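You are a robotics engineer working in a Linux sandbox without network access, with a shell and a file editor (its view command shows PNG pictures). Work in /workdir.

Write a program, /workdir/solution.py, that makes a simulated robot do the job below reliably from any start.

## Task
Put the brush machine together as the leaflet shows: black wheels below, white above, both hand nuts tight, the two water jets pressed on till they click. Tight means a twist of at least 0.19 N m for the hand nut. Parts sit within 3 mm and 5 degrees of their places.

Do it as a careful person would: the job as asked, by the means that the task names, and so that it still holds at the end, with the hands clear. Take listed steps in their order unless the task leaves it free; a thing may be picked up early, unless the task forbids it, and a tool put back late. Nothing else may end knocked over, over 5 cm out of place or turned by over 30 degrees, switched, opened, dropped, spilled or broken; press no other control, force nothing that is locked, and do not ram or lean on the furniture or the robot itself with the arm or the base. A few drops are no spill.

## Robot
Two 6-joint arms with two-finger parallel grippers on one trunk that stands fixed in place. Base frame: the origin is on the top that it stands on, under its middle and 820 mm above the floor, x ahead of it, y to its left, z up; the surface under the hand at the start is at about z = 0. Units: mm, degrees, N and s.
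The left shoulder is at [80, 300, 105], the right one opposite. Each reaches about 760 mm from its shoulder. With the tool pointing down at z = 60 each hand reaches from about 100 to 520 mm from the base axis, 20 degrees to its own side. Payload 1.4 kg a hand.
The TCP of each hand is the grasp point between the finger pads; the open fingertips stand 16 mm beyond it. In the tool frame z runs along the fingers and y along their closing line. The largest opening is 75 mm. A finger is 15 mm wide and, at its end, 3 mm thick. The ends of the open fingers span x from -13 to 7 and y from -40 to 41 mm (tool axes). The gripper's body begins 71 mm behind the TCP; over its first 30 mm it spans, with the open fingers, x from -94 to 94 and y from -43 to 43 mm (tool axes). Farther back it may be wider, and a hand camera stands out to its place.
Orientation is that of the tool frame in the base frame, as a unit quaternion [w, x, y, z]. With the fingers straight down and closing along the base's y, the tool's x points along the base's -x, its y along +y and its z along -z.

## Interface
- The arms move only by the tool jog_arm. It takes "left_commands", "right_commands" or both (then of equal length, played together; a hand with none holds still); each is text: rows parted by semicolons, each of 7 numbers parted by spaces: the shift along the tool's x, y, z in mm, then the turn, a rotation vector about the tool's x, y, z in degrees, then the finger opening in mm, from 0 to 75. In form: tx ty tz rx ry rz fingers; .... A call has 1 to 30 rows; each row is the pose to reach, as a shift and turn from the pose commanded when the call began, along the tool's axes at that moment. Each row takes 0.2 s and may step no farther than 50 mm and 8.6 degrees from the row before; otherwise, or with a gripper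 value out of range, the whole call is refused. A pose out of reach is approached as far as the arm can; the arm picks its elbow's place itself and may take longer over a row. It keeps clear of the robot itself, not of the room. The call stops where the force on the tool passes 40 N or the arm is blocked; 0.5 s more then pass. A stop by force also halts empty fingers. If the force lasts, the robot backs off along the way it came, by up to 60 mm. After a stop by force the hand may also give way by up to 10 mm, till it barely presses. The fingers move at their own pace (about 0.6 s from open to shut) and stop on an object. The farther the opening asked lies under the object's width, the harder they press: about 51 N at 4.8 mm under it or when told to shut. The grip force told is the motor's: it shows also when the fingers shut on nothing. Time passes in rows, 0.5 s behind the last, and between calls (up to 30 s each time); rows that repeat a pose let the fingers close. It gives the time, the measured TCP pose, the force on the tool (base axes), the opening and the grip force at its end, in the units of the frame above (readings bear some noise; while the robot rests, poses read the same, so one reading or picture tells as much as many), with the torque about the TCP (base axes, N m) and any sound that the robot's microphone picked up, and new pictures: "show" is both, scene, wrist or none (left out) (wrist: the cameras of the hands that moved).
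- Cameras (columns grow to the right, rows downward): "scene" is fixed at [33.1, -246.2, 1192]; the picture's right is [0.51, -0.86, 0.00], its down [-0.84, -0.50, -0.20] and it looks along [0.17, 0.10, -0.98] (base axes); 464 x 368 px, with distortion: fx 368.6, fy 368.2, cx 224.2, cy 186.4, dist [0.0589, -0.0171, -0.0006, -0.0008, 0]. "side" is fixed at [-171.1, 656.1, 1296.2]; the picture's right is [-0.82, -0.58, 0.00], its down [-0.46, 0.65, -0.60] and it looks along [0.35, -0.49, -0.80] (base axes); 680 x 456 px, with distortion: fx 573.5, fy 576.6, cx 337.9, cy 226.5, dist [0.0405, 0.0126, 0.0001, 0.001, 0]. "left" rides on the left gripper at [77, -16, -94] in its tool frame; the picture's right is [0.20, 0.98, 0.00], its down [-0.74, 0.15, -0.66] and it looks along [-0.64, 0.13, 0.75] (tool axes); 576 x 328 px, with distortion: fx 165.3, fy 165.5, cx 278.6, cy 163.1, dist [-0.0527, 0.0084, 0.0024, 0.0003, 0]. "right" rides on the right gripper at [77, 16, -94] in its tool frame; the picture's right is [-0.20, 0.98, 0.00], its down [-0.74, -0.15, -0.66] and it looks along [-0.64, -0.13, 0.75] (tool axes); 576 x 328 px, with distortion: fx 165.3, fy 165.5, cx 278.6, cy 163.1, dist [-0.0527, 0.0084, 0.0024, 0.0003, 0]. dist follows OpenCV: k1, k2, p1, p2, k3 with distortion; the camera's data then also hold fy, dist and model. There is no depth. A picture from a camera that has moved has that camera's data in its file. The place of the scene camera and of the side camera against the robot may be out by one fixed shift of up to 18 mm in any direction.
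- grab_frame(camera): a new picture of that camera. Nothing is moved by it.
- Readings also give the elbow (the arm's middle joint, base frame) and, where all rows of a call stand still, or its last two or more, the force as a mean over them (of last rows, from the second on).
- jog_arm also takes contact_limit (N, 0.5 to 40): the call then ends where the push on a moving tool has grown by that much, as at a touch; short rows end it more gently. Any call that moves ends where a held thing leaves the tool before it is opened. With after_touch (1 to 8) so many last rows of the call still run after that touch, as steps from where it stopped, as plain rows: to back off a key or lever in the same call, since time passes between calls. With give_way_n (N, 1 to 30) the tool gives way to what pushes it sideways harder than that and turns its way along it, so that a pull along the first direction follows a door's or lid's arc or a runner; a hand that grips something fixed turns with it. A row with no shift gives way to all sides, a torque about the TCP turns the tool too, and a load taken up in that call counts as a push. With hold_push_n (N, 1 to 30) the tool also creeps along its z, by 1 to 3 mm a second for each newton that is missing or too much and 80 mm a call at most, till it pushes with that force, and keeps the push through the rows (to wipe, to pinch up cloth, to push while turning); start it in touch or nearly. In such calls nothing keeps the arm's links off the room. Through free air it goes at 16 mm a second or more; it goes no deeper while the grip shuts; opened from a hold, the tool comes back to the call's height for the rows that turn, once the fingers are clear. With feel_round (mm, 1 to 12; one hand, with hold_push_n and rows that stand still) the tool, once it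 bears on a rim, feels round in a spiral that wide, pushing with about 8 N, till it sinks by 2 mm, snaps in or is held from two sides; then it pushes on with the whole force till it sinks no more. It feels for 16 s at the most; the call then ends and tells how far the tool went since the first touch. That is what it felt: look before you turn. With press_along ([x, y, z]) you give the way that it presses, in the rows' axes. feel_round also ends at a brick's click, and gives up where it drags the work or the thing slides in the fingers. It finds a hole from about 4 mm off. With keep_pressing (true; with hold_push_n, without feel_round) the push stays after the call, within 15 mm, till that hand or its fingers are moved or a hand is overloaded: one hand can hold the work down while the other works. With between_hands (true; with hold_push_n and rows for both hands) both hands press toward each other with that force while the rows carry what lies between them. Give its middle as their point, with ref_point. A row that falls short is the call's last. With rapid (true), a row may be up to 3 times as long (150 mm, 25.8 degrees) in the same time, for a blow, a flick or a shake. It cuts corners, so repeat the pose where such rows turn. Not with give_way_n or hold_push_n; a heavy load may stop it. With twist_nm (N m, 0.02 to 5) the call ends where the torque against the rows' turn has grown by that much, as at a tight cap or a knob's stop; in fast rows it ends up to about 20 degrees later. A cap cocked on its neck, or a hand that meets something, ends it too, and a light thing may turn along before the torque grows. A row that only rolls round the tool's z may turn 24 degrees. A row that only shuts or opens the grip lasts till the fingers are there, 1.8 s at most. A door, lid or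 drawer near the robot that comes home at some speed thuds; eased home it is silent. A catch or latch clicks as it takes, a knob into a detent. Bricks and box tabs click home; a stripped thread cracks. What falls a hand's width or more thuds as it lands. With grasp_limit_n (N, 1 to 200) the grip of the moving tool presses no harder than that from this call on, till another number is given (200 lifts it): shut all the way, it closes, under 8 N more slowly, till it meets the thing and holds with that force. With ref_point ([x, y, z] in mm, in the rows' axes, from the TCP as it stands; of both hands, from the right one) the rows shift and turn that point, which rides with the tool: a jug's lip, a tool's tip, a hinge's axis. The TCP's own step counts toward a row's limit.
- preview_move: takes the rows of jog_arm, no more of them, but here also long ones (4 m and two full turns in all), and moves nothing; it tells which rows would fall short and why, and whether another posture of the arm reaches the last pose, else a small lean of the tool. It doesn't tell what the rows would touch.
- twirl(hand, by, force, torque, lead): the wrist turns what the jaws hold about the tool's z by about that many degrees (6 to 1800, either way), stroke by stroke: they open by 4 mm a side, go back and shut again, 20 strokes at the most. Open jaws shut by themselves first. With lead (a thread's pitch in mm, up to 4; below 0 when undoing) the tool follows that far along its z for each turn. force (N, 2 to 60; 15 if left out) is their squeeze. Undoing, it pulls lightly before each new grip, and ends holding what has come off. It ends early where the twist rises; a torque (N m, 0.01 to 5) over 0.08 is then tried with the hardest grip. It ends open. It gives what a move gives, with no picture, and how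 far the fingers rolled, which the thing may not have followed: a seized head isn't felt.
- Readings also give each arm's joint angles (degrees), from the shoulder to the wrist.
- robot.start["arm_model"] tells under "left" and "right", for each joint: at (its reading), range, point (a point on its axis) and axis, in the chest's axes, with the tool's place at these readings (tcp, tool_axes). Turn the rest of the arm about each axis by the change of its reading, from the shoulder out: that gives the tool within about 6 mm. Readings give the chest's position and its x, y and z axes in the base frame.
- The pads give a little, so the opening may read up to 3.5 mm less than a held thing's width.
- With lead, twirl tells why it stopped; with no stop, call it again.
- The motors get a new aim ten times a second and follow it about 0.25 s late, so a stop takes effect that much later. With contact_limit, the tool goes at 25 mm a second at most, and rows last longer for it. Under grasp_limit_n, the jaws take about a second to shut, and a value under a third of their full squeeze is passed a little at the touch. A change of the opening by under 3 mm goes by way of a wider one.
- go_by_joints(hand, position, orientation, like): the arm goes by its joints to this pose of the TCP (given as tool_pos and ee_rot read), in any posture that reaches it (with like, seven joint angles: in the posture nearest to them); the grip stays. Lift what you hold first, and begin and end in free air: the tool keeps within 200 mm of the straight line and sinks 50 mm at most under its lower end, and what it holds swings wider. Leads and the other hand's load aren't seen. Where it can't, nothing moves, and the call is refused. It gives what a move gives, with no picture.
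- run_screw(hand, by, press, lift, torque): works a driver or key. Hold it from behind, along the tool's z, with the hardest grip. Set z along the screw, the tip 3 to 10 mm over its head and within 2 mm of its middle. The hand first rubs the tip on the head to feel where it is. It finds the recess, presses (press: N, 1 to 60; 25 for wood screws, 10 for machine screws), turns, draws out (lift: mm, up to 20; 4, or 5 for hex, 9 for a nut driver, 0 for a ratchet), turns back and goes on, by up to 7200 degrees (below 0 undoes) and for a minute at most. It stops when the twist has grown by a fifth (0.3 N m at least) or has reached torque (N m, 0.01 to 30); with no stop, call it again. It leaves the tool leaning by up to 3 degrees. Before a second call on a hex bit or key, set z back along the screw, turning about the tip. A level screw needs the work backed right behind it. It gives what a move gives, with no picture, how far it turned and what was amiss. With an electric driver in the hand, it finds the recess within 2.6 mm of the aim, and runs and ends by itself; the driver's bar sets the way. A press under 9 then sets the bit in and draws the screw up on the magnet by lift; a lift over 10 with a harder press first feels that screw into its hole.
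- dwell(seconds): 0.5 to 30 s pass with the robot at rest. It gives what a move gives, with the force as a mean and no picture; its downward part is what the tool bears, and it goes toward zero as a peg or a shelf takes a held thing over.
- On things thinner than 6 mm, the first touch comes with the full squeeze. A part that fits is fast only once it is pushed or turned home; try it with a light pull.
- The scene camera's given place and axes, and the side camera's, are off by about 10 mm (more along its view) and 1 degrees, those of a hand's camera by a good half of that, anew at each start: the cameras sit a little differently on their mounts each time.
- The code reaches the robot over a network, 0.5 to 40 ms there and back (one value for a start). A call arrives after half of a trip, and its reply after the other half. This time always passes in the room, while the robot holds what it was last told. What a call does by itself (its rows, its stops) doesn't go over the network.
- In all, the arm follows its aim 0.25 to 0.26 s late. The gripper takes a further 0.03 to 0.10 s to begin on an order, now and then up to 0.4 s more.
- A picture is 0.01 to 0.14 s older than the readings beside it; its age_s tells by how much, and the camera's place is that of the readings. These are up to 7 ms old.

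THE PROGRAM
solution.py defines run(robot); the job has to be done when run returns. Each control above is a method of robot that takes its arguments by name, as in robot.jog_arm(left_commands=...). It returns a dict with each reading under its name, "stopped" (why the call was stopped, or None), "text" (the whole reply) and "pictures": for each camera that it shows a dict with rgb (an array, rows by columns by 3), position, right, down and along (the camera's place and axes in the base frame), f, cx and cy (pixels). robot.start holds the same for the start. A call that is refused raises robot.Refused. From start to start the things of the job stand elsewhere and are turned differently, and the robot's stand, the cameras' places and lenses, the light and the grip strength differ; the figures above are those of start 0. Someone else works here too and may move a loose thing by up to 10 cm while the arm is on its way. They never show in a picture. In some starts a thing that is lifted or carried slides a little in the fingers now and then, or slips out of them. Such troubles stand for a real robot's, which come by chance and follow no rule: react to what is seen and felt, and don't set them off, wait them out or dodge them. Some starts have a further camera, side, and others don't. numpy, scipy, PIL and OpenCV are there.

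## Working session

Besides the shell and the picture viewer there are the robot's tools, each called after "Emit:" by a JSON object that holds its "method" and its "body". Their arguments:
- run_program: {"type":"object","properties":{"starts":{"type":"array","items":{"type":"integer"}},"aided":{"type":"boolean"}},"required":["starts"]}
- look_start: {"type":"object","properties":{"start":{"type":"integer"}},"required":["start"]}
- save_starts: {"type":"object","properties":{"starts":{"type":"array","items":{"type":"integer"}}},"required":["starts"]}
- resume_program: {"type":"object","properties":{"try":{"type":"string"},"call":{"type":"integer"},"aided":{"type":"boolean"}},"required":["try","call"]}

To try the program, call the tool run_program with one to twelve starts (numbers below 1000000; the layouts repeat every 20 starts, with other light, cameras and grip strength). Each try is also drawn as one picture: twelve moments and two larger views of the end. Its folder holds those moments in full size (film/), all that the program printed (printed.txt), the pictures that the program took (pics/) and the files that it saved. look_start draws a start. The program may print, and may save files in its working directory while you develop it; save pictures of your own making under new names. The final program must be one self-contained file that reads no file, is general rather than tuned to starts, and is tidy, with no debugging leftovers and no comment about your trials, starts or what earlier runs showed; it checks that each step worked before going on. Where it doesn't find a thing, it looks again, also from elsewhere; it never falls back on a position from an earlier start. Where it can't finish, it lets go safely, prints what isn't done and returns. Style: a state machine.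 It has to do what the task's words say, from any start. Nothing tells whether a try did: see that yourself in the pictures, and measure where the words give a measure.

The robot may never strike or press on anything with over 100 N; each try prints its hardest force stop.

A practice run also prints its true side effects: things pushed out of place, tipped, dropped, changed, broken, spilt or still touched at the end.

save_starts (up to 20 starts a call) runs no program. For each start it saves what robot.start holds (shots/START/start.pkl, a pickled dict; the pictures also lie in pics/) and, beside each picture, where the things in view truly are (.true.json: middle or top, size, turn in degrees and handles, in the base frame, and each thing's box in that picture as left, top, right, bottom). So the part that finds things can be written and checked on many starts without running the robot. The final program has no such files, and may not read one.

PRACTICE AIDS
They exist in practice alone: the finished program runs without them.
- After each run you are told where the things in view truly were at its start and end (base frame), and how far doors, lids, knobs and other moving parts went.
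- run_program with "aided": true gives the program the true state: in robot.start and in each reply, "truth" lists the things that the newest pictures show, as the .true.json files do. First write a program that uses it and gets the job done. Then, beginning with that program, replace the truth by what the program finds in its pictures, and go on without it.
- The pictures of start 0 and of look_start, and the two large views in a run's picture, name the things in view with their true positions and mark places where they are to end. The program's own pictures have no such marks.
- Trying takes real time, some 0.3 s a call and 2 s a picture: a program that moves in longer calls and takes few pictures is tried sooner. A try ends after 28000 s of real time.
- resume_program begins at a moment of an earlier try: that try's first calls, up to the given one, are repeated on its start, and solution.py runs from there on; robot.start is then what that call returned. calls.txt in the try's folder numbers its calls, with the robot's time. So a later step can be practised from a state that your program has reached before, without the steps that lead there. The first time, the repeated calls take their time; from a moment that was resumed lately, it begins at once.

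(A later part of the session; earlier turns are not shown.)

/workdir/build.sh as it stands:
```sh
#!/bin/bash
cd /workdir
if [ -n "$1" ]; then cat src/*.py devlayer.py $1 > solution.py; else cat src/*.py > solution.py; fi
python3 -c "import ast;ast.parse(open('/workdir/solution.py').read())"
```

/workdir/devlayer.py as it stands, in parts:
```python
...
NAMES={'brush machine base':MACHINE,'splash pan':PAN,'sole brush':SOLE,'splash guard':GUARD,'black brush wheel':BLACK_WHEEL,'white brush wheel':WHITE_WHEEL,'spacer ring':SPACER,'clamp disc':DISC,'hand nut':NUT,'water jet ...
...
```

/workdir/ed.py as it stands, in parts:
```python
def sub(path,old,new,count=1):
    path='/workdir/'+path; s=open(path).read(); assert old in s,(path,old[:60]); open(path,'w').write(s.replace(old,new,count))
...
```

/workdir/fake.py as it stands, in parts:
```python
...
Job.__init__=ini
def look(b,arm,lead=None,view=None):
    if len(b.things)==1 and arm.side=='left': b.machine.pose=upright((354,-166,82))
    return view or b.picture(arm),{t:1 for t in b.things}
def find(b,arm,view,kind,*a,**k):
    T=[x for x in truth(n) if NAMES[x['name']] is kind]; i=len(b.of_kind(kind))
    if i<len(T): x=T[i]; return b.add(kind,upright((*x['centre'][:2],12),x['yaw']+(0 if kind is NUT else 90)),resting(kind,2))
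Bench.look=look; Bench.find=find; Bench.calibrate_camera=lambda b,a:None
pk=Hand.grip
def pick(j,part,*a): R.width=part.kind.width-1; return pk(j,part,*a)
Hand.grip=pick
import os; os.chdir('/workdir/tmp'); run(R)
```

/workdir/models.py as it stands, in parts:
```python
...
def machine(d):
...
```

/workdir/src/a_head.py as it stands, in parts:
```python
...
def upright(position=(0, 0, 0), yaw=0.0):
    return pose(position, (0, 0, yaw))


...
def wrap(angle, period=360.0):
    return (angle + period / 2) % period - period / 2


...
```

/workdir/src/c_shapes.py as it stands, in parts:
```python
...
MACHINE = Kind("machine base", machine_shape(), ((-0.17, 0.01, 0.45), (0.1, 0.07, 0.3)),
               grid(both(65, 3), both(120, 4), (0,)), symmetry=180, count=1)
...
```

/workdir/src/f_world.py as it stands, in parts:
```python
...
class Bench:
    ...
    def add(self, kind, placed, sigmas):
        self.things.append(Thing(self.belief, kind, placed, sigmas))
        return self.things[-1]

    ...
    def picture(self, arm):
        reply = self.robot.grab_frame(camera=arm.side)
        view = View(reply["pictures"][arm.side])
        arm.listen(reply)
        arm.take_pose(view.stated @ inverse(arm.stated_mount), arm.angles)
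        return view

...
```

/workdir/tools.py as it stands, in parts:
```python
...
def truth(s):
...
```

```bash
cd /workdir && cat src/i_job.py; cat full.py; cat t.sh; cat ed.py
```

```text
# ---------------------------------------------------------------------------
# The job, as a state machine. Each state is a method that gives the next state.
# ---------------------------------------------------------------------------

TROUBLES_PER_STEP = 9

# Where the hands look at the machine from: the place in its axes, the yaw and the pitch.
MACHINE_VIEWS = {"right": (((-95, 0, 170), 10, 22), ((-115, 0, 80), 10, 25), ((-105, 95, 120), 35, 25), ((-40, -140, 170), 30, 28)),
                 "left": (((-45, 235, 70), -50, 25), ((-110, 185, 60), -40, 25))}
GUARD_VIEW = ((-45, 190, 110), -40, 40)


class State(Enum):
    PREPARE = auto()      # unfold the arms and find where their cameras sit
    LOCATE = auto()       # find the machine base
    SURVEY = auto()       # find the parts
    CHOOSE = auto()       # take up the leaflet's next step and plan it
    SEARCH = auto()       # look for a part that is missing
    PICK = auto()
    SET_DOWN = auto()     # stand the part on the table, for the other arm or a fresh grip
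    BRING = auto()
    LOWER = auto()
    PRESS = auto()
    SCREW = auto()
    RELEASE = auto()
    VERIFY = auto()       # see where on its guide the part has ended
    RECOVER = auto()      # get the hand free after a trouble
    INSPECT = auto()      # look over the finished machine
    FINISH = auto()
    DONE = auto()


class Job:
    def __init__(self, robot):
        self.robot, self.bench = robot, Bench(robot)
        self.planner = Planner(self.bench)
        self.hands = {arm: Hand(self.bench, arm) for arm in (self.bench.right, self.bench.left)}
        self.to_do, self.mounted = leaflet(), {}
        self.plan = self.home = self.seat = self.stroke = self.last_seen = None
        self.located, self.fastened, self.troubles, self.relays = False, False, 0, 0

    @property
    def step(self):
        return self.to_do[0]

    @property
    def hand(self):
        return self.hands[self.plan.arm]

    def run(self):
        state = State.PREPARE
        while state is not State.DONE:
            try:
                state = getattr(self, state.name.lower())()
            except (Trouble, self.robot.Refused) as trouble:
                state = self.after(state, trouble)

    def after(self, state, trouble):
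        """The state that follows a trouble."""
        print(f"{state.name.lower()}: {trouble}")
        self.troubles += 1
        if isinstance(trouble, Lost):
            self.forget(trouble.thing)
        for arm in self.hands:
            arm.in_step = False
        if state in (State.PREPARE, State.LOCATE, State.SURVEY, State.INSPECT):
            return state if self.troubles < TROUBLES_PER_STEP else State.FINISH
        return State.RECOVER if self.troubles < TROUBLES_PER_STEP + 3 else State.FINISH

    def forget(self, thing):
        if thing is self.bench.machine:
            self.located = False
        else:
            self.last_seen = thing.place()[:3, 3]
            self.bench.things.remove(thing)

    def view_machine(self, arm, offset, yaw, pitch):
        bench, frame = self.bench, self.bench.machine.place()
        if not bench.other(arm).held:
            bench.park(bench.other(arm))
        return bench.view_from(arm, apply(frame, offset), yaw_of(frame) + yaw, pitch, bench.machine)

    # Getting ready

    def prepare(self):
        for arm in self.hands:
            arm.move(nudged(arm.place(), (0, 0, 25, 0, -8, 0)))
            arm.move(arm.rest_pose)
            arm.synchronise()
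            arm.move(leaning((480, arm.rest_pose[1, 3], 330), 0, 65 + 2 * self.troubles))
            self.bench.calibrate_camera(arm)
            arm.move(arm.rest_pose)
        return State.LOCATE

    def locate(self):
        bench = self.bench
        for y in (-150, 150, -350, 350):
            arm = bench.left if y > 0 else bench.right
            bench.park(bench.other(arm))
            view, _ = bench.view_from(arm, (260 - 8 * self.troubles, y, 255), 10 * (-1) ** self.troubles, 22)
            if bench.find_machine(arm, view):
                break
        else:
            raise Trouble("the machine base is not in sight")
        for arm in self.hands:
            shares = [self.view_machine(arm, *view)[1].get(bench.machine, 0) for view in MACHINE_VIEWS[arm.side]]
            if np.mean(shares) < SEEN:
                raise Trouble(f"the {arm.side} camera does not show the machine base")
        self.located = True
        return State.SURVEY

    def survey(self):
        bench = self.bench
        views = {bench.left: ((280, 300, 0), (400, 300, 0)), bench.right: ((290, -450, -10), (360, -470, 25), (370, -440, -45))}
        for arm, places in views.items():
            bench.park(bench.other(arm))
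            for x, y, yaw in places:
                view, _ = bench.view_from(arm, (x, y, 150), yaw, 12)
                for kind in PARTS:
                    while len(bench.of_kind(kind)) < kind.count and bench.find(arm, view, kind, (x + 50, y), 260):
                        pass
                bench.look(arm, view=view)
        return State.CHOOSE

    # One step

    def choose(self):
        self.plan = None
        if self.troubles >= TROUBLES_PER_STEP:
            return State.FINISH
        if not self.located:
            return State.LOCATE
        if not self.to_do:
            return State.INSPECT
        parts = [part for part in self.bench.of_kind(self.step.kind) if part not in self.mounted.values()]
        if len(parts) < sum(step.kind is self.step.kind for step in self.to_do):
            return State.SEARCH
        self.plan = self.planner.plan(self.step, [part for part in parts if part.parent] or parts, self.relays)
        return State.PICK

    def search(self):
        """Look on the part's guide if it had got there, then where it was last seen, then ever farther from there."""
        bench, step = self.bench, self.step
        arm, views = (bench.left, [GUARD_VIEW]) if step.kind is GUARD else (bench.right, MACHINE_VIEWS["right"][:3])
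        for view in views if self.seat is not None else ():
            part = bench.find_on_guide(arm, self.view_machine(arm, *view)[0], step)
            if part:
                self.plan = Plan(part, arm, None, True)
                return State.VERIFY
        spots = grid((240, 340, 440), span(480, 120))
        centre = np.array([340.0, 0]) if self.last_seen is None else self.last_seen[:2]
        for number, spot in enumerate([centre, centre, *sorted(spots, key=lambda spot: norm(spot - centre))]):
            arm = bench.left if spot[1] > 50 else bench.right
            bench.park(bench.other(arm))
            yaw = arm.bearing(spot) + 35 * (number == 1) * np.sign(arm.stand[1] - spot[1])
            view, _ = bench.view_from(arm, apply(upright((*spot, 140), yaw), (-45, 0, 0)), yaw, 12)
            if bench.find(arm, view, step.kind, spot, 200, (BOARD, TABLE)):
                bench.look(arm, view=view)
                return State.CHOOSE
        self.troubles += TROUBLES_PER_STEP // 2
        raise Trouble(f"the {step.kind.name} is nowhere to be seen")

    def pick(self):
        part, arm, grasp, direct = self.plan
        on_guide = part.parent is not None
        self.bench.park(self.bench.other(arm))
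        self.seat = pose(self.step.seat) if on_guide else None
        self.fastened, arm.heard = False, ""
        self.hand.grip(part, grasp)
        if on_guide:
            self.choose_seat(yaw_of(inverse(self.bench.machine.place()) @ part.place()))
            return State.LOWER
        self.home = part.place()
        self.hand.lift()
        return State.BRING if direct else State.SET_DOWN

    def set_down(self):
        part, arm = self.plan.part, self.plan.arm
        placed = None if part.kind is GUARD else self.planner.stopover_for(arm, part, inverse(part.pose))
        self.seat = None
        self.relays += 1
        self.troubles += self.relays > 2
        self.hand.set_down(self.home if placed is None else placed)
        return State.CHOOSE

    def choose_seat(self, yaw=None):
        arm, step = self.plan.arm, self.step
        grasp = inverse(arm.held.pose)
        if step.kind is NUT:
            self.stroke = self.planner.stroke_for(arm, step, grasp)
            yaw = self.stroke[0] - 25 if yaw is None else yaw
        elif yaw is None:
            placed = self.planner.seat_for(arm, step, grasp)[1]
            if placed is None:
                raise Trouble(f"the {step.kind.name} cannot be brought to its place")
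            yaw = yaw_of(inverse(self.bench.machine.place()) @ placed)
        self.seat = upright(step.seat, yaw)

    def bring(self):
        bench, hand, step = self.bench, self.hand, self.step
        self.choose_seat()
        bench.travel(hand.arm, hand.over(self.seat, step.mouth + 15))
        if step.kind is GUARD:
            hand.watcher = bench.other(hand.arm)
            self.view_machine(hand.watcher, *GUARD_VIEW)
        if hand.check_hold().get(bench.machine, 1) < 0.5 * SEEN:
            raise Lost(bench.machine, "is not where it was")
        hand.line_up(self.seat, step.mouth + 5)
        return State.LOWER

    def lower(self):
        self.hand.sink(self.seat, self.step.end)
        self.hand.check_hold()
        self.hand.check_guide(self.seat)
        self.hand.sink(self.seat, self.step.end)
        return {JET: State.PRESS, NUT: State.SCREW}.get(self.step.kind, State.RELEASE)

    def press(self):
        self.hand.press(self.seat)
        self.fastened = True
        return State.RELEASE

    def screw(self):
        self.hand.screw(self.step, *self.stroke)
        self.fastened = True
        self.hand.draw_back(NUT)
        return State.VERIFY

    def release(self):
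        part = self.hand.let_go()
        turned = yaw_of(inverse(self.bench.machine.place()) @ part.pose)
        part.restart(upright(self.step.seat, turned), resting(part.kind, 0.5, 0.5), self.bench.machine)
        self.hand.draw_back(part.kind)
        return State.VERIFY

    def verify(self):
        bench, step, part = self.bench, self.step, self.plan.part
        part.loosen((0.5, 0.5, 1.5, 0.7, 0.7, 1))
        share = bench.look(self.hand.watcher or self.plan.arm)[1].get(part, 0)
        self.hand.watcher = None
        if share < SEEN:
            raise Lost(part, "is not on its seat")
        miss = gap(part.pose, pose(step.seat))
        if part.kind.aside(miss) > 6 or abs(miss[2]) > 4 or tilt_of(part.pose) > 5 or (part.kind in (JET, NUT) and not self.fastened):
            raise Trouble(f"the {part.kind.name} does not sit right")
        self.mounted[self.to_do.pop(0)] = part
        self.seat = self.last_seen = None
        self.troubles = self.relays = 0
        return State.CHOOSE

    def recover(self):
        if not self.plan:
            return State.CHOOSE
        hand, part = self.hand, self.plan.part
        hand.watcher = None
        hand.arm.synchronise()
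        if hand.gripping():
            near = self.seat is not None and norm(gap(hand.over(self.seat, 0), hand.arm.place())[:2]) < 30
            if near and not hand.withdraw(self.seat, self.step.mouth + 15):
                self.fastened = part.kind is JET
                return State.RELEASE
            again = self.troubles % 2 or part.kind is GUARD
            return State.BRING if again and self.plan.direct and self.located and self.troubles < TROUBLES_PER_STEP else State.SET_DOWN
        if hand.arm.held:
            self.forget(hand.let_go())
        hand.arm.fingers(part.kind.opening)
        self.plan = None
        hand.draw_back(part.kind)
        return State.CHOOSE

    # The end

    def inspect(self):
        """Look over the machine. A part that is in sight, but found in none of the pictures, is named as not done."""
        supports = [self.view_machine(self.bench.right, *view)[1] for view in MACHINE_VIEWS["right"][:3]]
        for step, part in self.mounted.items():
            if max((shares[part] for shares in supports if part in shares), default=1) < 0.5 * SEEN:
                self.to_do.append(step)
        return State.FINISH

    def finish(self):
        for arm in self.hands:
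            try:
                self.bench.park(arm)
            except (Trouble, self.robot.Refused) as trouble:
                print(f"finish: {trouble}")
        print("Not done: " + ", ".join(step.kind.name for step in self.to_do) if self.to_do else "The brush machine is together.")
        return State.DONE


def run(robot):
    Job(robot).run()
def dev_run(robot):
    Job(robot).run()
#!/bin/bash
# t.sh run from to [exclude]
awk -v a=${2:-0} -v b=${3:-99999} '($1+0>=a && $1+0<=b)' runs/$1/trace.txt | grep -vE "${4:-^$}" | sed -E 's/ +/ /g; s/\[ /[/g; s/\. / /g; s/\.\]/]/g; s/ \]/]/g; s/(look [lr]) .*(.{0}) \| /\1 \2| /' | cut -c1-${W:-170}
def sub(path,old,new,count=1):
    path='/workdir/'+path; s=open(path).read(); assert old in s,(path,old[:60]); open(path,'w').write(s.replace(old,new,count))
def between(path,a,b,new):
    path='/workdir/'+path; s=open(path).read(); i=s.index(a); j=s.index(b,i) if b else len(s); open(path,'w').write(s[:i]+new+s[j:])
V,C,B,A,W,P,H,J='src/b_vision.py','src/c_shapes.py','src/d_belief.py','src/e_arm.py','src/f_world.py','src/g_plan.py','src/h_hand.py','src/i_job.py'
```

```bash
cd /workdir && python3 - <<'E'
from ed import *
sub('fake.py',"""def look(b,arm,lead=None,view=None):
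    if len(b.things)==1 and arm.side=='left': b.machine.pose=upright((354,-166,82))
    return view or b.picture(arm),{t:1 for t in b.things}
""","""def look(b,arm,lead=None,view=None):
    return view or b.picture(arm),{t:1 for t in b.things}
def find_machine(b,arm,view):
    x=[x for x in truth(n) if NAMES[x['name']] is MACHINE][0]
    b.machine=b.add(MACHINE,upright((*x['centre'][:2],82),wrap(x['yaw']+90,180)),[1]*6)
    if len(sys.argv)>2:
        for a in (b.left,b.right): a.errors[3]=float(sys.argv[2])
    return True
Bench.find_machine=find_machine
""")
E
./build.sh full.py && (time timeout 500 python3 fake.py 2 -7.5) 2>&1 | tail -20; grep -c . tmp/trace.txt; tail -30 tmp/trace.txt | cut -c1-200
```

```text
846 1432 The brush machine is together.

real	0m59.604s
user	1m17.036s
sys	0m0.119s
1342
829 1402   lower to 42.8  h 42.7 off [-0.4  0.5 42.7 -0.1 -4.   0. ] F[ 0.4 -0.4 -0.1] w5.0 T[ 519. -466.   70.] y-90.0 t0
830 1404    !! None {'heard': ''}
830 1404   lower to 30.7  h 30.6 off [-0.2  0.5 30.6 -0.1 -2.1  0. ] F[ 0.4 -0.4 -0.1] w5.0 T[ 519. -466.   70.] y-90.0 t0
831 1406    !! None {'heard': ''}
831 1406   lower to 18.6  h 18.5 off [-0.4  0.5 18.5 -0.1  0.   0. ] F[ 0.4 -0.4 -0.1] w5.0 T[ 519. -466.   70.] y-90.0 t0
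832 1407    !! None {'heard': ''}
832 1407   lower to 6.5  h 6.3 off [-0.2 -0.2  6.3 -0.1  0.  -0. ] F[ 0.4 -0.4 -0.1] w5.0 T[ 519. -466.   70.] y-90.0 t0
833 1409    !! None {'heard': ''}
833 1409   lower to -1.0  h -1.1 off [-0.2 -0.3 -1.1 -0.1  0.  -0. ] F[ 0.4 -0.4 -0.1] w5.0 T[ 519. -466.   70.] y-90.0 t0
834 1409   look l macbas:1.00 splpan:1.00 solbru:1.00 watjet:1.00 watjet:1.00 blawhe:1.00 blawhe:1.00 sparin:1.00 sparin:1.00 whiwhe:1.00 whiwhe:1.00 cladis:1.00 cladis:1.00 hannut:1.00 hannut:1.00 sp
835 1409   look r macbas:1.00 splpan:1.00 solbru:1.00 watjet:1.00 watjet:1.00 blawhe:1.00 blawhe:1.00 sparin:1.00 sparin:1.00 whiwhe:1.00 whiwhe:1.00 cladis:1.00 cladis:1.00 hannut:1.00 hannut:1.00 sp
835 1409 > release
836 1410    !! None {'heard': ''}
836 1410   fingers 34.0 F[ 0.4 -0.4 -0.1] w34.0
837 1411    !! None {'heard': ''}
837 1411 > verify
838 1411   look l macbas:1.00 splpan:1.00 solbru:1.00 watjet:1.00 watjet:1.00 blawhe:1.00 blawhe:1.00 sparin:1.00 sparin:1.00 whiwhe:1.00 whiwhe:1.00 cladis:1.00 cladis:1.00 hannut:1.00 hannut:1.00 sp
838 1411 > choose
838 1411 > inspect
839 1416    !! None {'heard': ''}
840 1422    !! None {'heard': ''}
841 1422   look r macbas:1.00 splpan:1.00 solbru:1.00 watjet:1.00 watjet:1.00 blawhe:1.00 blawhe:1.00 sparin:1.00 sparin:1.00 whiwhe:1.00 whiwhe:1.00 cladis:1.00 cladis:1.00 hannut:1.00 hannut:1.00 sp
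842 1425    !! None {'heard': ''}
843 1425   look r macbas:1.00 splpan:1.00 solbru:1.00 watjet:1.00 watjet:1.00 blawhe:1.00 blawhe:1.00 sparin:1.00 sparin:1.00 whiwhe:1.00 whiwhe:1.00 cladis:1.00 cladis:1.00 hannut:1.00 hannut:1.00 sp
844 1427    !! None {'heard': ''}
845 1427   look r macbas:1.00 splpan:1.00 solbru:1.00 watjet:1.00 watjet:1.00 blawhe:1.00 blawhe:1.00 sparin:1.00 sparin:1.00 whiwhe:1.00 whiwhe:1.00 cladis:1.00 cladis:1.00 hannut:1.00 hannut:1.00 sp
845 1427 > finish
846 1432    !! None {'heard': ''}
846 1432 TROUBLE The brush machine is together.
846 1432 cpu 76
```

```bash
cd /workdir && cat ae.py | head -40; (for a in "5 -5" "7 5" "12 0"; do timeout 500 python3 fake.py $a 2>&1 | tail -3; grep -E "plan .*splgua" tmp/trace.txt | cut -c1-200; done)
```

```text
import sys
from replay import *
np.set_printoptions(precision=1,suppress=True,linewidth=250)
for run in sys.argv[1:]:
    G=replay(run,420,keep=[]); b=G['J'].bench
    for a in (b.right,b.left): print(run,a.side[0],a.errors[:6],a.errors[6:10]*10,a.errors[10:16],a.errors[16:22],a.errors[22:25],G['gap'](a.camera.pose,a.stated_mount)[:3],flush=True)
739 1288 The brush machine is together.
699 1210   plan splgua right direct True at [ 519. -466.   12.] head 90 pitch 40 q [ -13.   46.   55.   73.  129. -107.]
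750 1388 The brush machine is together.
709 1308   plan splgua right direct True at [ 519. -467.   12.] head 90 pitch 40 q [ -13.   46.   55.   63.  129. -107.]
737 1337 The brush machine is together.
697 1258   plan splgua right direct True at [ 519. -466.   12.] head 90 pitch 37 q [ -14.   47.   52.   71.  126. -107.]
```

Emit:
{"method": "run_program", "body": {"starts": [42,45,47,54,43,44,48,49,50,40,61,62], "aided": true}}

```text
start 42: the program ran to its end; ended at 2098 s after 1008 calls; force stops 0; side effects: none; picture: runs/011_start42/film.png
truly, at the start (base frame, mm): brush machine base middle [354.0, -166.0, 113.0], turned -90.0 degrees; splash pan middle [449.0, 336.0, 21.0], turned -89.0 degrees; sole brush middle [424.0, -361.0, 30.0], turned -90.0 degrees; splash guard middle [519.0, -466.0, 70.0], turned -90.0 degrees; black brush wheel middle [334.0, 399.0, 29.0], turned -89.0 degrees; spacer ring middle [250.0, 397.0, 19.0], turned -89.0 degrees; white brush wheel middle [429.0, -449.0, 29.0], turned -90.0 degrees; clamp disc middle [331.0, -376.0, 17.0], turned -90.0 degrees; black brush wheel middle [337.0, 279.0, 29.0], turned -89.0 degrees; spacer ring middle [252.0, 327.0, 19.0], turned -89.0 degrees; white brush wheel middle [429.0, -554.0, 29.0], turned -90.0 degrees; clamp disc middle [331.0, -456.0, 17.0], turned -90.0 degrees; hand nut middle [267.0, -476.0, 23.0], turned -90.0 degrees; water jet middle [253.0, 262.0, 27.0], turned -89.0 degrees; hand nut middle [267.0, -556.0, 23.0], turned -90.0 degrees; water jet middle [254.0, 207.0, 27.0], turned -89.0 degrees
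truly, at the end (base frame, mm): brush machine base middle [354.0, -166.0, 113.0], turned -90.0 degrees; splash pan middle [355.0, -167.0, 91.0], turned 90.0 degrees; sole brush middle [355.0, -167.0, 103.0], turned -90.0 degrees; splash guard middle [516.0, -466.0, 70.0], turned -90.0 degrees; black brush wheel middle [354.0, -91.0, 119.0], turned -159.0 degrees; spacer ring middle [354.0, -91.0, 143.0], turned -111.0 degrees; white brush wheel middle [354.0, -241.0, 167.0], turned -56.0 degrees; clamp disc middle [354.0, -242.0, 188.0], turned -81.0 degrees; black brush wheel middle [354.0, -241.0, 119.0], turned -180.0 degrees; spacer ring middle [354.0, -241.0, 143.0], turned 124.0 degrees; white brush wheel middle [354.0, -91.0, 167.0], turned -21.0 degrees; clamp disc middle [354.0, -91.0, 188.0], turned -40.0 degrees; hand nut middle [354.0, -241.0, 205.0], turned -26.0 degrees; water jet middle [278.0, -198.0, 105.0], turned -97.0 degrees; hand nut middle [354.0, -91.0, 205.0], turned 0.0 degrees; water jet middle [278.0, -134.0, 105.0], turned -129.0 degrees
907 1846 pick: the splash guard is not where it was
919 1878 pick: the fingers do not get down to the splash guard
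922 1882 choose: the splash guard cannot be taken from where it seems to be
937 1929 pick: the fingers do not get down to the splash guard
943 1942 pick: the splash guard is not where it was
961 1992 pick: the fingers do not get down to the splash guard
976 2025 pick: the fingers do not get down to the splash guard
990 2054 pick: the fingers do not get down to the splash guard
1004 2088 pick: the fingers do not get down to the splash guard
1008 2098 Not done: splash guard

start 45: the program ran to its end; ended at 267 s after 143 calls; force stops 0; side effects: none; picture: runs/011_start45/film.png
truly, at the start (base frame, mm): brush machine base middle [354.0, -166.0, 113.0], turned -90.0 degrees; splash pan middle [463.0, 325.0, 21.0], turned -88.0 degrees; sole brush middle [424.0, -361.0, 30.0], turned -90.0 degrees; splash guard middle [519.0, -466.0, 70.0], turned -90.0 degrees; black brush wheel middle [347.0, 385.0, 29.0], turned -88.0 degrees; spacer ring middle [263.0, 382.0, 19.0], turned -88.0 degrees; white brush wheel middle [429.0, -449.0, 29.0], turned -90.0 degrees; clamp disc middle [331.0, -376.0, 17.0], turned -90.0 degrees; black brush wheel middle [352.0, 265.0, 29.0], turned -88.0 degrees; spacer ring middle [266.0, 312.0, 19.0], turned -88.0 degrees; white brush wheel middle [429.0, -554.0, 29.0], turned -90.0 degrees; clamp disc middle [331.0, -456.0, 17.0], turned -90.0 degrees; hand nut middle [267.0, -476.0, 23.0], turned -90.0 degrees; water jet middle [269.0, 247.0, 27.0], turned -88.0 degrees; hand nut middle [267.0, -556.0, 23.0], turned -90.0 degrees; water jet middle [271.0, 192.0, 27.0], turned -88.0 degrees
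truly, at the end (base frame, mm): brush machine base middle [354.0, -166.0, 113.0], turned -90.0 degrees; splash pan middle [355.0, -167.0, 91.0], turned 90.0 degrees; sole brush middle [456.0, -338.0, 30.0], turned -90.0 degrees; splash guard middle [519.0, -467.0, 70.0], turned -90.0 degrees; black brush wheel middle [347.0, 385.0, 29.0], turned -88.0 degrees; spacer ring middle [263.0, 382.0, 19.0], turned -88.0 degrees; white brush wheel middle [429.0, -450.0, 29.0], turned -90.0 degrees; clamp disc middle [331.0, -377.0, 17.0], turned -90.0 degrees; black brush wheel middle [352.0, 265.0, 29.0], turned -88.0 degrees; spacer ring middle [266.0, 312.0, 19.0], turned -88.0 degrees; white brush wheel middle [429.0, -555.0, 29.0], turned -90.0 degrees; clamp disc middle [331.0, -457.0, 17.0], turned -90.0 degrees; hand nut middle [267.0, -476.0, 23.0], turned -90.0 degrees; water jet middle [269.0, 247.0, 27.0], turned -88.0 degrees; hand nut middle [267.0, -556.0, 23.0], turned -90.0 degrees; water jet middle [271.0, 192.0, 27.0], turned -88.0 degrees
114 230 pick: the sole brush is not where it was
120 238 choose: the sole brush cannot be taken from where it seems to be
123 244 choose: the sole brush cannot be taken from where it seems to be
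126 247 choose: the sole brush cannot be taken from where it seems to be
129 250 choose: the sole brush cannot be taken from where it seems to be
132 253 choose: the sole brush cannot be taken from where it seems to be
135 256 choose: the sole brush cannot be taken from where it seems to be
138 259 choose: the sole brush cannot be taken from where it seems to be
141 262 choose: the sole brush cannot be taken from where it seems to be
143 267 Not done: sole brush, water jet, water jet, black wheel, black wheel, spacer ring, spacer ring, white wheel, white wheel, clamp disc, clamp disc, hand nut, hand nut, splash guard

start 47: the simulator could not run this start; take another

start 54: the program ran to its end; ended at 706 s after 308 calls; force stops 0; side effects: sb spacer is still touched; picture: runs/011_start54/film.png
truly, at the start (base frame, mm): brush machine base middle [354.0, -166.0, 113.0], turned -90.0 degrees; splash pan middle [440.0, 339.0, 21.0], turned -82.0 degrees; sole brush middle [424.0, -361.0, 30.0], turned -90.0 degrees; splash guard middle [519.0, -466.0, 70.0], turned -90.0 degrees; black brush wheel middle [319.0, 387.0, 29.0], turned -82.0 degrees; spacer ring middle [236.0, 375.0, 19.0], turned -82.0 degrees; white brush wheel middle [429.0, -449.0, 29.0], turned -90.0 degrees; clamp disc middle [331.0, -376.0, 17.0], turned -90.0 degrees; black brush wheel middle [336.0, 269.0, 29.0], turned -82.0 degrees; spacer ring middle [246.0, 306.0, 19.0], turned -82.0 degrees; white brush wheel middle [429.0, -554.0, 29.0], turned -90.0 degrees; clamp disc middle [331.0, -456.0, 17.0], turned -90.0 degrees; hand nut middle [267.0, -476.0, 23.0], turned -90.0 degrees; water jet middle [255.0, 242.0, 27.0], turned -82.0 degrees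; hand nut middle [267.0, -556.0, 23.0], turned -90.0 degrees; water jet middle [263.0, 187.0, 27.0], turned -82.0 degrees
truly, at the end (base frame, mm): brush machine base middle [354.0, -167.0, 113.0], turned -90.0 degrees; splash pan middle [355.0, -166.0, 91.0], turned 90.0 degrees; sole brush middle [355.0, -166.0, 103.0], turned -90.0 degrees; splash guard middle [519.0, -467.0, 70.0], turned -90.0 degrees; black brush wheel middle [354.0, -92.0, 119.0], turned 178.0 degrees; spacer ring middle [339.0, 421.0, 230.0], turned -170.0 degrees; white brush wheel middle [429.0, -450.0, 29.0], turned -90.0 degrees; clamp disc middle [331.0, -377.0, 17.0], turned -90.0 degrees; black brush wheel middle [354.0, -241.0, 119.0], turned -132.0 degrees; spacer ring middle [246.0, 306.0, 19.0], turned -82.0 degrees; white brush wheel middle [429.0, -555.0, 29.0], turned -90.0 degrees; clamp disc middle [331.0, -457.0, 17.0], turned -90.0 degrees; hand nut middle [267.0, -477.0, 23.0], turned -90.0 degrees; water jet middle [278.0, -199.0, 105.0], turned -121.0 degrees; hand nut middle [267.0, -557.0, 23.0], turned -90.0 degrees; water jet middle [278.0, -134.0, 105.0], turned -102.0 degrees
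297 608 bring: the left arm was stopped: left hand out of reach, approached as far as the arm can
298 609 bring: no free way for the left arm
299 621 set_down: no free way for the left arm
300 632 bring: no free way for the left arm
301 643 set_down: no free way for the left arm
302 654 bring: no free way for the left arm
303 666 set_down: no free way for the left arm
304 676 set_down: no free way for the left arm
305 687 set_down: no free way for the left arm
308 706 Not done: spacer ring, spacer ring, white wheel, white wheel, clamp disc, clamp disc, hand nut, hand nut, splash guard

start 43: the program ran to its end; ended at 2018 s after 955 calls; force stops 0; side effects: none; picture: runs/011_start43/film.png
truly, at the start (base frame, mm): brush machine base middle [354.0, -166.0, 113.0], turned -90.0 degrees; splash pan middle [430.0, 329.0, 21.0], turned -86.0 degrees; sole brush middle [424.0, -361.0, 30.0], turned -90.0 degrees; splash guard middle [519.0, -466.0, 70.0], turned -90.0 degrees; black brush wheel middle [313.0, 386.0, 29.0], turned -86.0 degrees; spacer ring middle [229.0, 380.0, 19.0], turned -86.0 degrees; white brush wheel middle [429.0, -449.0, 29.0], turned -90.0 degrees; clamp disc middle [331.0, -376.0, 17.0], turned -90.0 degrees; black brush wheel middle [321.0, 266.0, 29.0], turned -86.0 degrees; spacer ring middle [234.0, 310.0, 19.0], turned -86.0 degrees; white brush wheel middle [429.0, -554.0, 29.0], turned -90.0 degrees; clamp disc middle [331.0, -456.0, 17.0], turned -90.0 degrees; hand nut middle [267.0, -476.0, 23.0], turned -90.0 degrees; water jet middle [238.0, 245.0, 27.0], turned -86.0 degrees; hand nut middle [267.0, -556.0, 23.0], turned -90.0 degrees; water jet middle [242.0, 191.0, 27.0], turned -86.0 degrees
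truly, at the end (base frame, mm): brush machine base middle [354.0, -166.0, 113.0], turned -90.0 degrees; splash pan middle [355.0, -167.0, 91.0], turned 90.0 degrees; sole brush middle [356.0, -167.0, 103.0], turned -90.0 degrees; splash guard middle [428.0, -166.0, 140.0], turned 90.0 degrees; black brush wheel middle [355.0, -241.0, 119.0], turned 152.0 degrees; spacer ring middle [355.0, -241.0, 143.0], turned -177.0 degrees; white brush wheel middle [355.0, -241.0, 167.0], turned -56.0 degrees; clamp disc middle [354.0, -241.0, 188.0], turned -81.0 degrees; black brush wheel middle [355.0, -91.0, 119.0], turned -106.0 degrees; spacer ring middle [355.0, -91.0, 143.0], turned -124.0 degrees; white brush wheel middle [355.0, -91.0, 167.0], turned -35.0 degrees; clamp disc middle [355.0, -91.0, 188.0], turned -39.0 degrees; hand nut middle [354.0, -241.0, 205.0], turned -20.0 degrees; water jet middle [278.0, -198.0, 105.0], turned -146.0 degrees; hand nut middle [354.0, -91.0, 205.0], turned 4.0 degrees; water jet middle [278.0, -134.0, 105.0], turned -100.0 degrees
142 287 pick: the water jet is not where it was
212 443 lower: the water jet has missed its guide
863 1819 pick: the fingers do not get down to the splash guard
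876 1847 pick: the fingers do not get down to the splash guard
889 1875 pick: the fingers do not get down to the splash guard
902 1903 pick: the fingers do not get down to the splash guard
955 2018 The brush machine is together.

start 44: the program ran to its end; ended at 2059 s after 959 calls; force stops 0; side effects: none; picture: runs/011_start44/film.png
truly, at the start (base frame, mm): brush machine base middle [354.0, -166.0, 113.0], turned -90.0 degrees; splash pan middle [443.0, 335.0, 21.0], turned -90.0 degrees; sole brush middle [424.0, -361.0, 30.0], turned -90.0 degrees; splash guard middle [519.0, -466.0, 70.0], turned -90.0 degrees; black brush wheel middle [331.0, 401.0, 29.0], turned -90.0 degrees; spacer ring middle [247.0, 401.0, 19.0], turned -90.0 degrees; white brush wheel middle [429.0, -449.0, 29.0], turned -90.0 degrees; clamp disc middle [331.0, -376.0, 17.0], turned -90.0 degrees; black brush wheel middle [330.0, 281.0, 29.0], turned -90.0 degrees; spacer ring middle [246.0, 331.0, 19.0], turned -90.0 degrees; white brush wheel middle [429.0, -554.0, 29.0], turned -90.0 degrees; clamp disc middle [331.0, -456.0, 17.0], turned -90.0 degrees; hand nut middle [267.0, -476.0, 23.0], turned -90.0 degrees; water jet middle [245.0, 266.0, 27.0], turned -90.0 degrees; hand nut middle [267.0, -556.0, 23.0], turned -90.0 degrees; water jet middle [245.0, 211.0, 27.0], turned -90.0 degrees
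truly, at the end (base frame, mm): brush machine base middle [354.0, -166.0, 113.0], turned -90.0 degrees; splash pan middle [355.0, -166.0, 91.0], turned 90.0 degrees; sole brush middle [355.0, -166.0, 103.0], turned -90.0 degrees; splash guard middle [428.0, -165.0, 140.0], turned 90.0 degrees; black brush wheel middle [354.0, -91.0, 119.0], turned 170.0 degrees; spacer ring middle [354.0, -90.0, 143.0], turned -117.0 degrees; white brush wheel middle [355.0, -241.0, 167.0], turned -55.0 degrees; clamp disc middle [354.0, -241.0, 188.0], turned -81.0 degrees; black brush wheel middle [354.0, -241.0, 119.0], turned 178.0 degrees; spacer ring middle [354.0, -241.0, 143.0], turned -173.0 degrees; white brush wheel middle [354.0, -91.0, 167.0], turned -26.0 degrees; clamp disc middle [354.0, -91.0, 188.0], turned -40.0 degrees; hand nut middle [354.0, -241.0, 205.0], turned -15.0 degrees; water jet middle [278.0, -198.0, 105.0], turned -81.0 degrees; hand nut middle [354.0, -91.0, 205.0], turned 5.0 degrees; water jet middle [278.0, -134.0, 105.0], turned -131.0 degrees
57 104 pick: the splash pan is not where it was
358 753 lower: the spacer ring does not go down
920 1986 lower: the splash guard has missed its guide
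959 2059 The brush machine is together.

start 48: the program ran to its end; ended at 2066 s after 966 calls; force stops 0; side effects: none; picture: runs/011_start48/film.png
truly, at the start (base frame, mm): brush machine base middle [354.0, -166.0, 113.0], turned -90.0 degrees; splash pan middle [480.0, 327.0, 21.0], turned -90.0 degrees; sole brush middle [424.0, -361.0, 30.0], turned -90.0 degrees; splash guard middle [519.0, -466.0, 70.0], turned -90.0 degrees; black brush wheel middle [368.0, 393.0, 29.0], turned -90.0 degrees; spacer ring middle [284.0, 393.0, 19.0], turned -90.0 degrees; white brush wheel middle [429.0, -449.0, 29.0], turned -90.0 degrees; clamp disc middle [331.0, -376.0, 17.0], turned -90.0 degrees; black brush wheel middle [367.0, 273.0, 29.0], turned -90.0 degrees; spacer ring middle [283.0, 323.0, 19.0], turned -90.0 degrees; white brush wheel middle [429.0, -554.0, 29.0], turned -90.0 degrees; clamp disc middle [331.0, -456.0, 17.0], turned -90.0 degrees; hand nut middle [267.0, -476.0, 23.0], turned -90.0 degrees; water jet middle [283.0, 258.0, 27.0], turned -90.0 degrees; hand nut middle [267.0, -556.0, 23.0], turned -90.0 degrees; water jet middle [283.0, 203.0, 27.0], turned -90.0 degrees
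truly, at the end (base frame, mm): brush machine base middle [354.0, -167.0, 113.0], turned -90.0 degrees; splash pan middle [355.0, -166.0, 91.0], turned 90.0 degrees; sole brush middle [355.0, -166.0, 103.0], turned -90.0 degrees; splash guard middle [522.0, -468.0, 70.0], turned -90.0 degrees; black brush wheel middle [354.0, -92.0, 119.0], turned -162.0 degrees; spacer ring middle [355.0, -92.0, 143.0], turned 141.0 degrees; white brush wheel middle [354.0, -241.0, 167.0], turned -51.0 degrees; clamp disc middle [355.0, -242.0, 188.0], turned -80.0 degrees; black brush wheel middle [354.0, -242.0, 119.0], turned 178.0 degrees; spacer ring middle [355.0, -241.0, 143.0], turned 161.0 degrees; white brush wheel middle [355.0, -92.0, 167.0], turned -31.0 degrees; clamp disc middle [355.0, -91.0, 188.0], turned -40.0 degrees; hand nut middle [354.0, -241.0, 205.0], turned -20.0 degrees; water jet middle [278.0, -198.0, 105.0], turned 171.0 degrees; hand nut middle [354.0, -91.0, 205.0], turned 4.0 degrees; water jet middle [278.0, -134.0, 105.0], turned -111.0 degrees
89 184 bring: the right arm was stopped: stopped in row 10 (right hand): the held thing left the tool; the commanded pose is now the measured one
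859 1843 pick: the fingers do not get down to the splash guard
872 1871 pick: the fingers do not get down to the splash guard
885 1899 pick: the fingers do not get down to the splash guard
898 1927 pick: the fingers do not get down to the splash guard
911 1954 pick: the fingers do not get down to the splash guard
924 1982 pick: the fingers do not get down to the splash guard
938 2010 pick: the fingers do not get down to the splash guard
950 2034 pick: the fingers do not get down to the splash guard
962 2057 pick: the fingers do not get down to the splash guard
966 2066 Not done: splash guard

start 49: the program ran to its end; ended at 1865 s after 845 calls; force stops 0; side effects: none; picture: runs/011_start49/film.png
truly, at the start (base frame, mm): brush machine base middle [354.0, -166.0, 113.0], turned -90.0 degrees; splash pan middle [439.0, 337.0, 21.0], turned -90.0 degrees; sole brush middle [424.0, -361.0, 30.0], turned -90.0 degrees; splash guard middle [519.0, -466.0, 70.0], turned -90.0 degrees; black brush wheel middle [326.0, 402.0, 29.0], turned -90.0 degrees; spacer ring middle [242.0, 401.0, 19.0], turned -90.0 degrees; white brush wheel middle [429.0, -449.0, 29.0], turned -90.0 degrees; clamp disc middle [331.0, -376.0, 17.0], turned -90.0 degrees; black brush wheel middle [326.0, 282.0, 29.0], turned -90.0 degrees; spacer ring middle [242.0, 331.0, 19.0], turned -90.0 degrees; white brush wheel middle [429.0, -554.0, 29.0], turned -90.0 degrees; clamp disc middle [331.0, -456.0, 17.0], turned -90.0 degrees; hand nut middle [267.0, -476.0, 23.0], turned -90.0 degrees; water jet middle [242.0, 266.0, 27.0], turned -90.0 degrees; hand nut middle [267.0, -556.0, 23.0], turned -90.0 degrees; water jet middle [242.0, 211.0, 27.0], turned -90.0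 degrees
truly, at the end (base frame, mm): brush machine base middle [354.0, -167.0, 113.0], turned -90.0 degrees; splash pan middle [353.0, -167.0, 91.0], turned 90.0 degrees; sole brush middle [353.0, -167.0, 103.0], turned -90.0 degrees; splash guard middle [428.0, -167.0, 140.0], turned 90.0 degrees; black brush wheel middle [354.0, -92.0, 119.0], turned -139.0 degrees; spacer ring middle [354.0, -92.0, 143.0], turned -111.0 degrees; white brush wheel middle [354.0, -91.0, 167.0], turned -39.0 degrees; clamp disc middle [354.0, -242.0, 188.0], turned -80.0 degrees; black brush wheel middle [354.0, -242.0, 119.0], turned -142.0 degrees; spacer ring middle [354.0, -241.0, 143.0], turned 99.0 degrees; white brush wheel middle [354.0, -242.0, 167.0], turned -51.0 degrees; clamp disc middle [354.0, -91.0, 188.0], turned -39.0 degrees; hand nut middle [354.0, -242.0, 205.0], turned -10.0 degrees; water jet middle [278.0, -199.0, 105.0], turned -150.0 degrees; hand nut middle [354.0, -92.0, 205.0], turned 15.0 degrees; water jet middle [278.0, -135.0, 105.0], turned -129.0 degrees
56 99 pick: the splash pan is not where it was
845 1865 The brush machine is together.

start 50: the program ran to its end; ended at 2037 s after 935 calls; force stops 0; side effects: none; picture: runs/011_start50/film.png
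truly, at the start (base frame, mm): brush machine base middle [354.0, -166.0, 113.0], turned -90.0 degrees; splash pan middle [473.0, 339.0, 21.0], turned -93.0 degrees; sole brush middle [424.0, -361.0, 30.0], turned -90.0 degrees; splash guard middle [519.0, -466.0, 70.0], turned -90.0 degrees; black brush wheel middle [364.0, 410.0, 29.0], turned -93.0 degrees; spacer ring middle [280.0, 415.0, 19.0], turned -93.0 degrees; white brush wheel middle [429.0, -449.0, 29.0], turned -90.0 degrees; clamp disc middle [331.0, -376.0, 17.0], turned -90.0 degrees; black brush wheel middle [357.0, 290.0, 29.0], turned -93.0 degrees; spacer ring middle [276.0, 345.0, 19.0], turned -93.0 degrees; white brush wheel middle [429.0, -554.0, 29.0], turned -90.0 degrees; clamp disc middle [331.0, -456.0, 17.0], turned -90.0 degrees; hand nut middle [267.0, -476.0, 23.0], turned -90.0 degrees; water jet middle [273.0, 280.0, 27.0], turned -93.0 degrees; hand nut middle [267.0, -556.0, 23.0], turned -90.0 degrees; water jet middle [270.0, 225.0, 27.0], turned -93.0 degrees
truly, at the end (base frame, mm): brush machine base middle [354.0, -166.0, 113.0], turned -90.0 degrees; splash pan middle [355.0, -166.0, 91.0], turned 90.0 degrees; sole brush middle [356.0, -166.0, 103.0], turned -90.0 degrees; splash guard middle [429.0, -165.0, 140.0], turned 90.0 degrees; black brush wheel middle [355.0, -92.0, 119.0], turned -168.0 degrees; spacer ring middle [355.0, -92.0, 143.0], turned 138.0 degrees; white brush wheel middle [355.0, -241.0, 167.0], turned -52.0 degrees; clamp disc middle [355.0, -241.0, 188.0], turned -80.0 degrees; black brush wheel middle [354.0, -242.0, 119.0], turned 174.0 degrees; spacer ring middle [354.0, -241.0, 143.0], turned 125.0 degrees; white brush wheel middle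 [355.0, -91.0, 167.0], turned -26.0 degrees; clamp disc middle [355.0, -91.0, 188.0], turned -39.0 degrees; hand nut middle [354.0, -241.0, 205.0], turned -20.0 degrees; water jet middle [278.0, -198.0, 105.0], turned 157.0 degrees; hand nut middle [354.0, -91.0, 205.0], turned 5.0 degrees; water jet middle [278.0, -134.0, 105.0], turned -133.0 degrees
850 1852 pick: the fingers do not get down to the splash guard
863 1880 pick: the fingers do not get down to the splash guard
876 1907 pick: the fingers do not get down to the splash guard
889 1935 pick: the fingers do not get down to the splash guard
935 2037 The brush machine is together.

start 40: the program ran to its end; ended at 2008 s after 917 calls; force stops 0; side effects: none; picture: runs/011_start40/film.png
truly, at the start (base frame, mm): brush machine base middle [354.0, -166.0, 113.0], turned -90.0 degrees; splash pan middle [478.0, 343.0, 21.0], turned -89.0 degrees; sole brush middle [424.0, -361.0, 30.0], turned -90.0 degrees; splash guard middle [519.0, -466.0, 70.0], turned -90.0 degrees; black brush wheel middle [363.0, 406.0, 29.0], turned -89.0 degrees; spacer ring middle [280.0, 405.0, 19.0], turned -89.0 degrees; white brush wheel middle [429.0, -449.0, 29.0], turned -90.0 degrees; clamp disc middle [331.0, -376.0, 17.0], turned -90.0 degrees; black brush wheel middle [366.0, 286.0, 29.0], turned -89.0 degrees; spacer ring middle [281.0, 335.0, 19.0], turned -89.0 degrees; white brush wheel middle [429.0, -554.0, 29.0], turned -90.0 degrees; clamp disc middle [331.0, -456.0, 17.0], turned -90.0 degrees; hand nut middle [267.0, -476.0, 23.0], turned -90.0 degrees; water jet middle [282.0, 270.0, 27.0], turned -89.0 degrees; hand nut middle [267.0, -556.0, 23.0], turned -90.0 degrees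; water jet middle [283.0, 215.0, 27.0], turned -89.0 degrees
truly, at the end (base frame, mm): brush machine base middle [354.0, -166.0, 113.0], turned -90.0 degrees; splash pan middle [355.0, -165.0, 91.0], turned 90.0 degrees; sole brush middle [355.0, -166.0, 103.0], turned -90.0 degrees; splash guard middle [428.0, -166.0, 140.0], turned 90.0 degrees; black brush wheel middle [355.0, -91.0, 119.0], turned -159.0 degrees; spacer ring middle [355.0, -91.0, 143.0], turned -111.0 degrees; white brush wheel middle [355.0, -241.0, 167.0], turned -56.0 degrees; clamp disc middle [354.0, -241.0, 188.0], turned -81.0 degrees; black brush wheel middle [354.0, -241.0, 119.0], turned -178.0 degrees; spacer ring middle [354.0, -241.0, 143.0], turned 180.0 degrees; white brush wheel middle [355.0, -91.0, 167.0], turned -25.0 degrees; clamp disc middle [354.0, -92.0, 188.0], turned -37.0 degrees; hand nut middle [354.0, -241.0, 205.0], turned -15.0 degrees; water jet middle [278.0, -198.0, 105.0], turned -98.0 degrees; hand nut middle [354.0, -91.0, 205.0], turned 8.0 degrees; water jet middle [278.0, -134.0, 105.0], turned -112.0 degrees
177 378 press: the water jet does not click on
205 435 press: the water jet does not click on
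322 685 pick: the black wheel is not where it was
917 2008 The brush machine is together.

start 61: the program ran to its end; ended at 2072 s after 991 calls; force stops 0; side effects: none; picture: runs/011_start61/film.png
truly, at the start (base frame, mm): brush machine base middle [354.0, -166.0, 113.0], turned -90.0 degrees; splash pan middle [470.0, 346.0, 21.0], turned -87.0 degrees; sole brush middle [424.0, -361.0, 30.0], turned -90.0 degrees; splash guard middle [519.0, -466.0, 70.0], turned -90.0 degrees; black brush wheel middle [353.0, 405.0, 29.0], turned -87.0 degrees; spacer ring middle [270.0, 400.0, 19.0], turned -87.0 degrees; white brush wheel middle [429.0, -449.0, 29.0], turned -90.0 degrees; clamp disc middle [331.0, -376.0, 17.0], turned -90.0 degrees; black brush wheel middle [360.0, 285.0, 29.0], turned -87.0 degrees; spacer ring middle [273.0, 330.0, 19.0], turned -87.0 degrees; white brush wheel middle [429.0, -554.0, 29.0], turned -90.0 degrees; clamp disc middle [331.0, -456.0, 17.0], turned -90.0 degrees; hand nut middle [267.0, -476.0, 23.0], turned -90.0 degrees; water jet middle [277.0, 265.0, 27.0], turned -87.0 degrees; hand nut middle [267.0, -556.0, 23.0], turned -90.0 degrees; water jet middle [280.0, 210.0, 27.0], turned -87.0 degrees
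truly, at the end (base frame, mm): brush machine base middle [354.0, -166.0, 113.0], turned -90.0 degrees; splash pan middle [355.0, -167.0, 91.0], turned 90.0 degrees; sole brush middle [356.0, -167.0, 103.0], turned -90.0 degrees; splash guard middle [516.0, -469.0, 70.0], turned -90.0 degrees; black brush wheel middle [355.0, -92.0, 119.0], turned -156.0 degrees; spacer ring middle [355.0, -91.0, 143.0], turned 146.0 degrees; white brush wheel middle [355.0, -91.0, 167.0], turned -35.0 degrees; clamp disc middle [355.0, -241.0, 188.0], turned -79.0 degrees; black brush wheel middle [354.0, -241.0, 119.0], turned -143.0 degrees; spacer ring middle [354.0, -241.0, 143.0], turned -177.0 degrees; white brush wheel middle [355.0, -241.0, 167.0], turned -50.0 degrees; clamp disc middle [355.0, -92.0, 188.0], turned -39.0 degrees; hand nut middle [354.0, -241.0, 205.0], turned -20.0 degrees; water jet middle [278.0, -198.0, 105.0], turned -97.0 degrees; hand nut middle [354.0, -91.0, 205.0], turned 4.0 degrees; water jet middle [278.0, -134.0, 105.0], turned -116.0 degrees
178 365 pick: the water jet is not where it was
882 1842 pick: the fingers do not get down to the splash guard
895 1870 pick: the fingers do not get down to the splash guard
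909 1898 pick: the fingers do not get down to the splash guard
922 1925 pick: the fingers do not get down to the splash guard
935 1953 pick: the fingers do not get down to the splash guard
948 1981 pick: the fingers do not get down to the splash guard
961 2008 pick: the fingers do not get down to the splash guard
974 2036 pick: the fingers do not get down to the splash guard
987 2063 pick: the fingers do not get down to the splash guard
991 2072 Not done: splash guard

start 62: the program ran to its end; ended at 2172 s after 1056 calls; force stops 0; side effects: none; picture: runs/011_start62/film.png
truly, at the start (base frame, mm): brush machine base middle [354.0, -166.0, 113.0], turned -90.0 degrees; splash pan middle [449.0, 336.0, 21.0], turned -89.0 degrees; sole brush middle [424.0, -361.0, 30.0], turned -90.0 degrees; splash guard middle [519.0, -466.0, 70.0], turned -90.0 degrees; black brush wheel middle [334.0, 399.0, 29.0], turned -89.0 degrees; spacer ring middle [250.0, 397.0, 19.0], turned -89.0 degrees; white brush wheel middle [429.0, -449.0, 29.0], turned -90.0 degrees; clamp disc middle [331.0, -376.0, 17.0], turned -90.0 degrees; black brush wheel middle [337.0, 279.0, 29.0], turned -89.0 degrees; spacer ring middle [252.0, 327.0, 19.0], turned -89.0 degrees; white brush wheel middle [429.0, -554.0, 29.0], turned -90.0 degrees; clamp disc middle [331.0, -456.0, 17.0], turned -90.0 degrees; hand nut middle [267.0, -476.0, 23.0], turned -90.0 degrees; water jet middle [253.0, 262.0, 27.0], turned -89.0 degrees; hand nut middle [267.0, -556.0, 23.0], turned -90.0 degrees; water jet middle [254.0, 207.0, 27.0], turned -89.0 degrees
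truly, at the end (base frame, mm): brush machine base middle [354.0, -166.0, 113.0], turned -90.0 degrees; splash pan middle [354.0, -167.0, 91.0], turned 90.0 degrees; sole brush middle [354.0, -167.0, 103.0], turned -90.0 degrees; splash guard middle [516.0, -467.0, 70.0], turned -90.0 degrees; black brush wheel middle [354.0, -92.0, 119.0], turned -161.0 degrees; spacer ring middle [354.0, -92.0, 143.0], turned -110.0 degrees; white brush wheel middle [354.0, -241.0, 167.0], turned -51.0 degrees; clamp disc middle [355.0, -241.0, 188.0], turned -80.0 degrees; black brush wheel middle [355.0, -241.0, 119.0], turned -180.0 degrees; spacer ring middle [355.0, -241.0, 143.0], turned 123.0 degrees; white brush wheel middle [354.0, -91.0, 167.0], turned -21.0 degrees; clamp disc middle [354.0, -91.0, 188.0], turned -40.0 degrees; hand nut middle [354.0, -241.0, 205.0], turned -24.0 degrees; water jet middle [278.0, -198.0, 105.0], turned -99.0 degrees; hand nut middle [354.0, -91.0, 205.0], turned -1.0 degrees; water jet middle [278.0, -134.0, 105.0], turned -130.0 degrees
37 64 locate: the machine base is not in sight
936 1876 pick: the splash guard is not between the fingers
949 1909 pick: the splash guard is not between the fingers
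963 1946 pick: the splash guard is not between the fingers
979 1992 pick: the fingers do not get down to the splash guard
989 2008 pick: the splash guard is not between the fingers
1003 2045 pick: the splash guard is not between the fingers
1021 2095 pick: the fingers do not get down to the splash guard
1036 2125 pick: the fingers do not get down to the splash guard
1051 2160 pick: the fingers do not get down to the splash guard
1056 2172 Not done: splash guard
```

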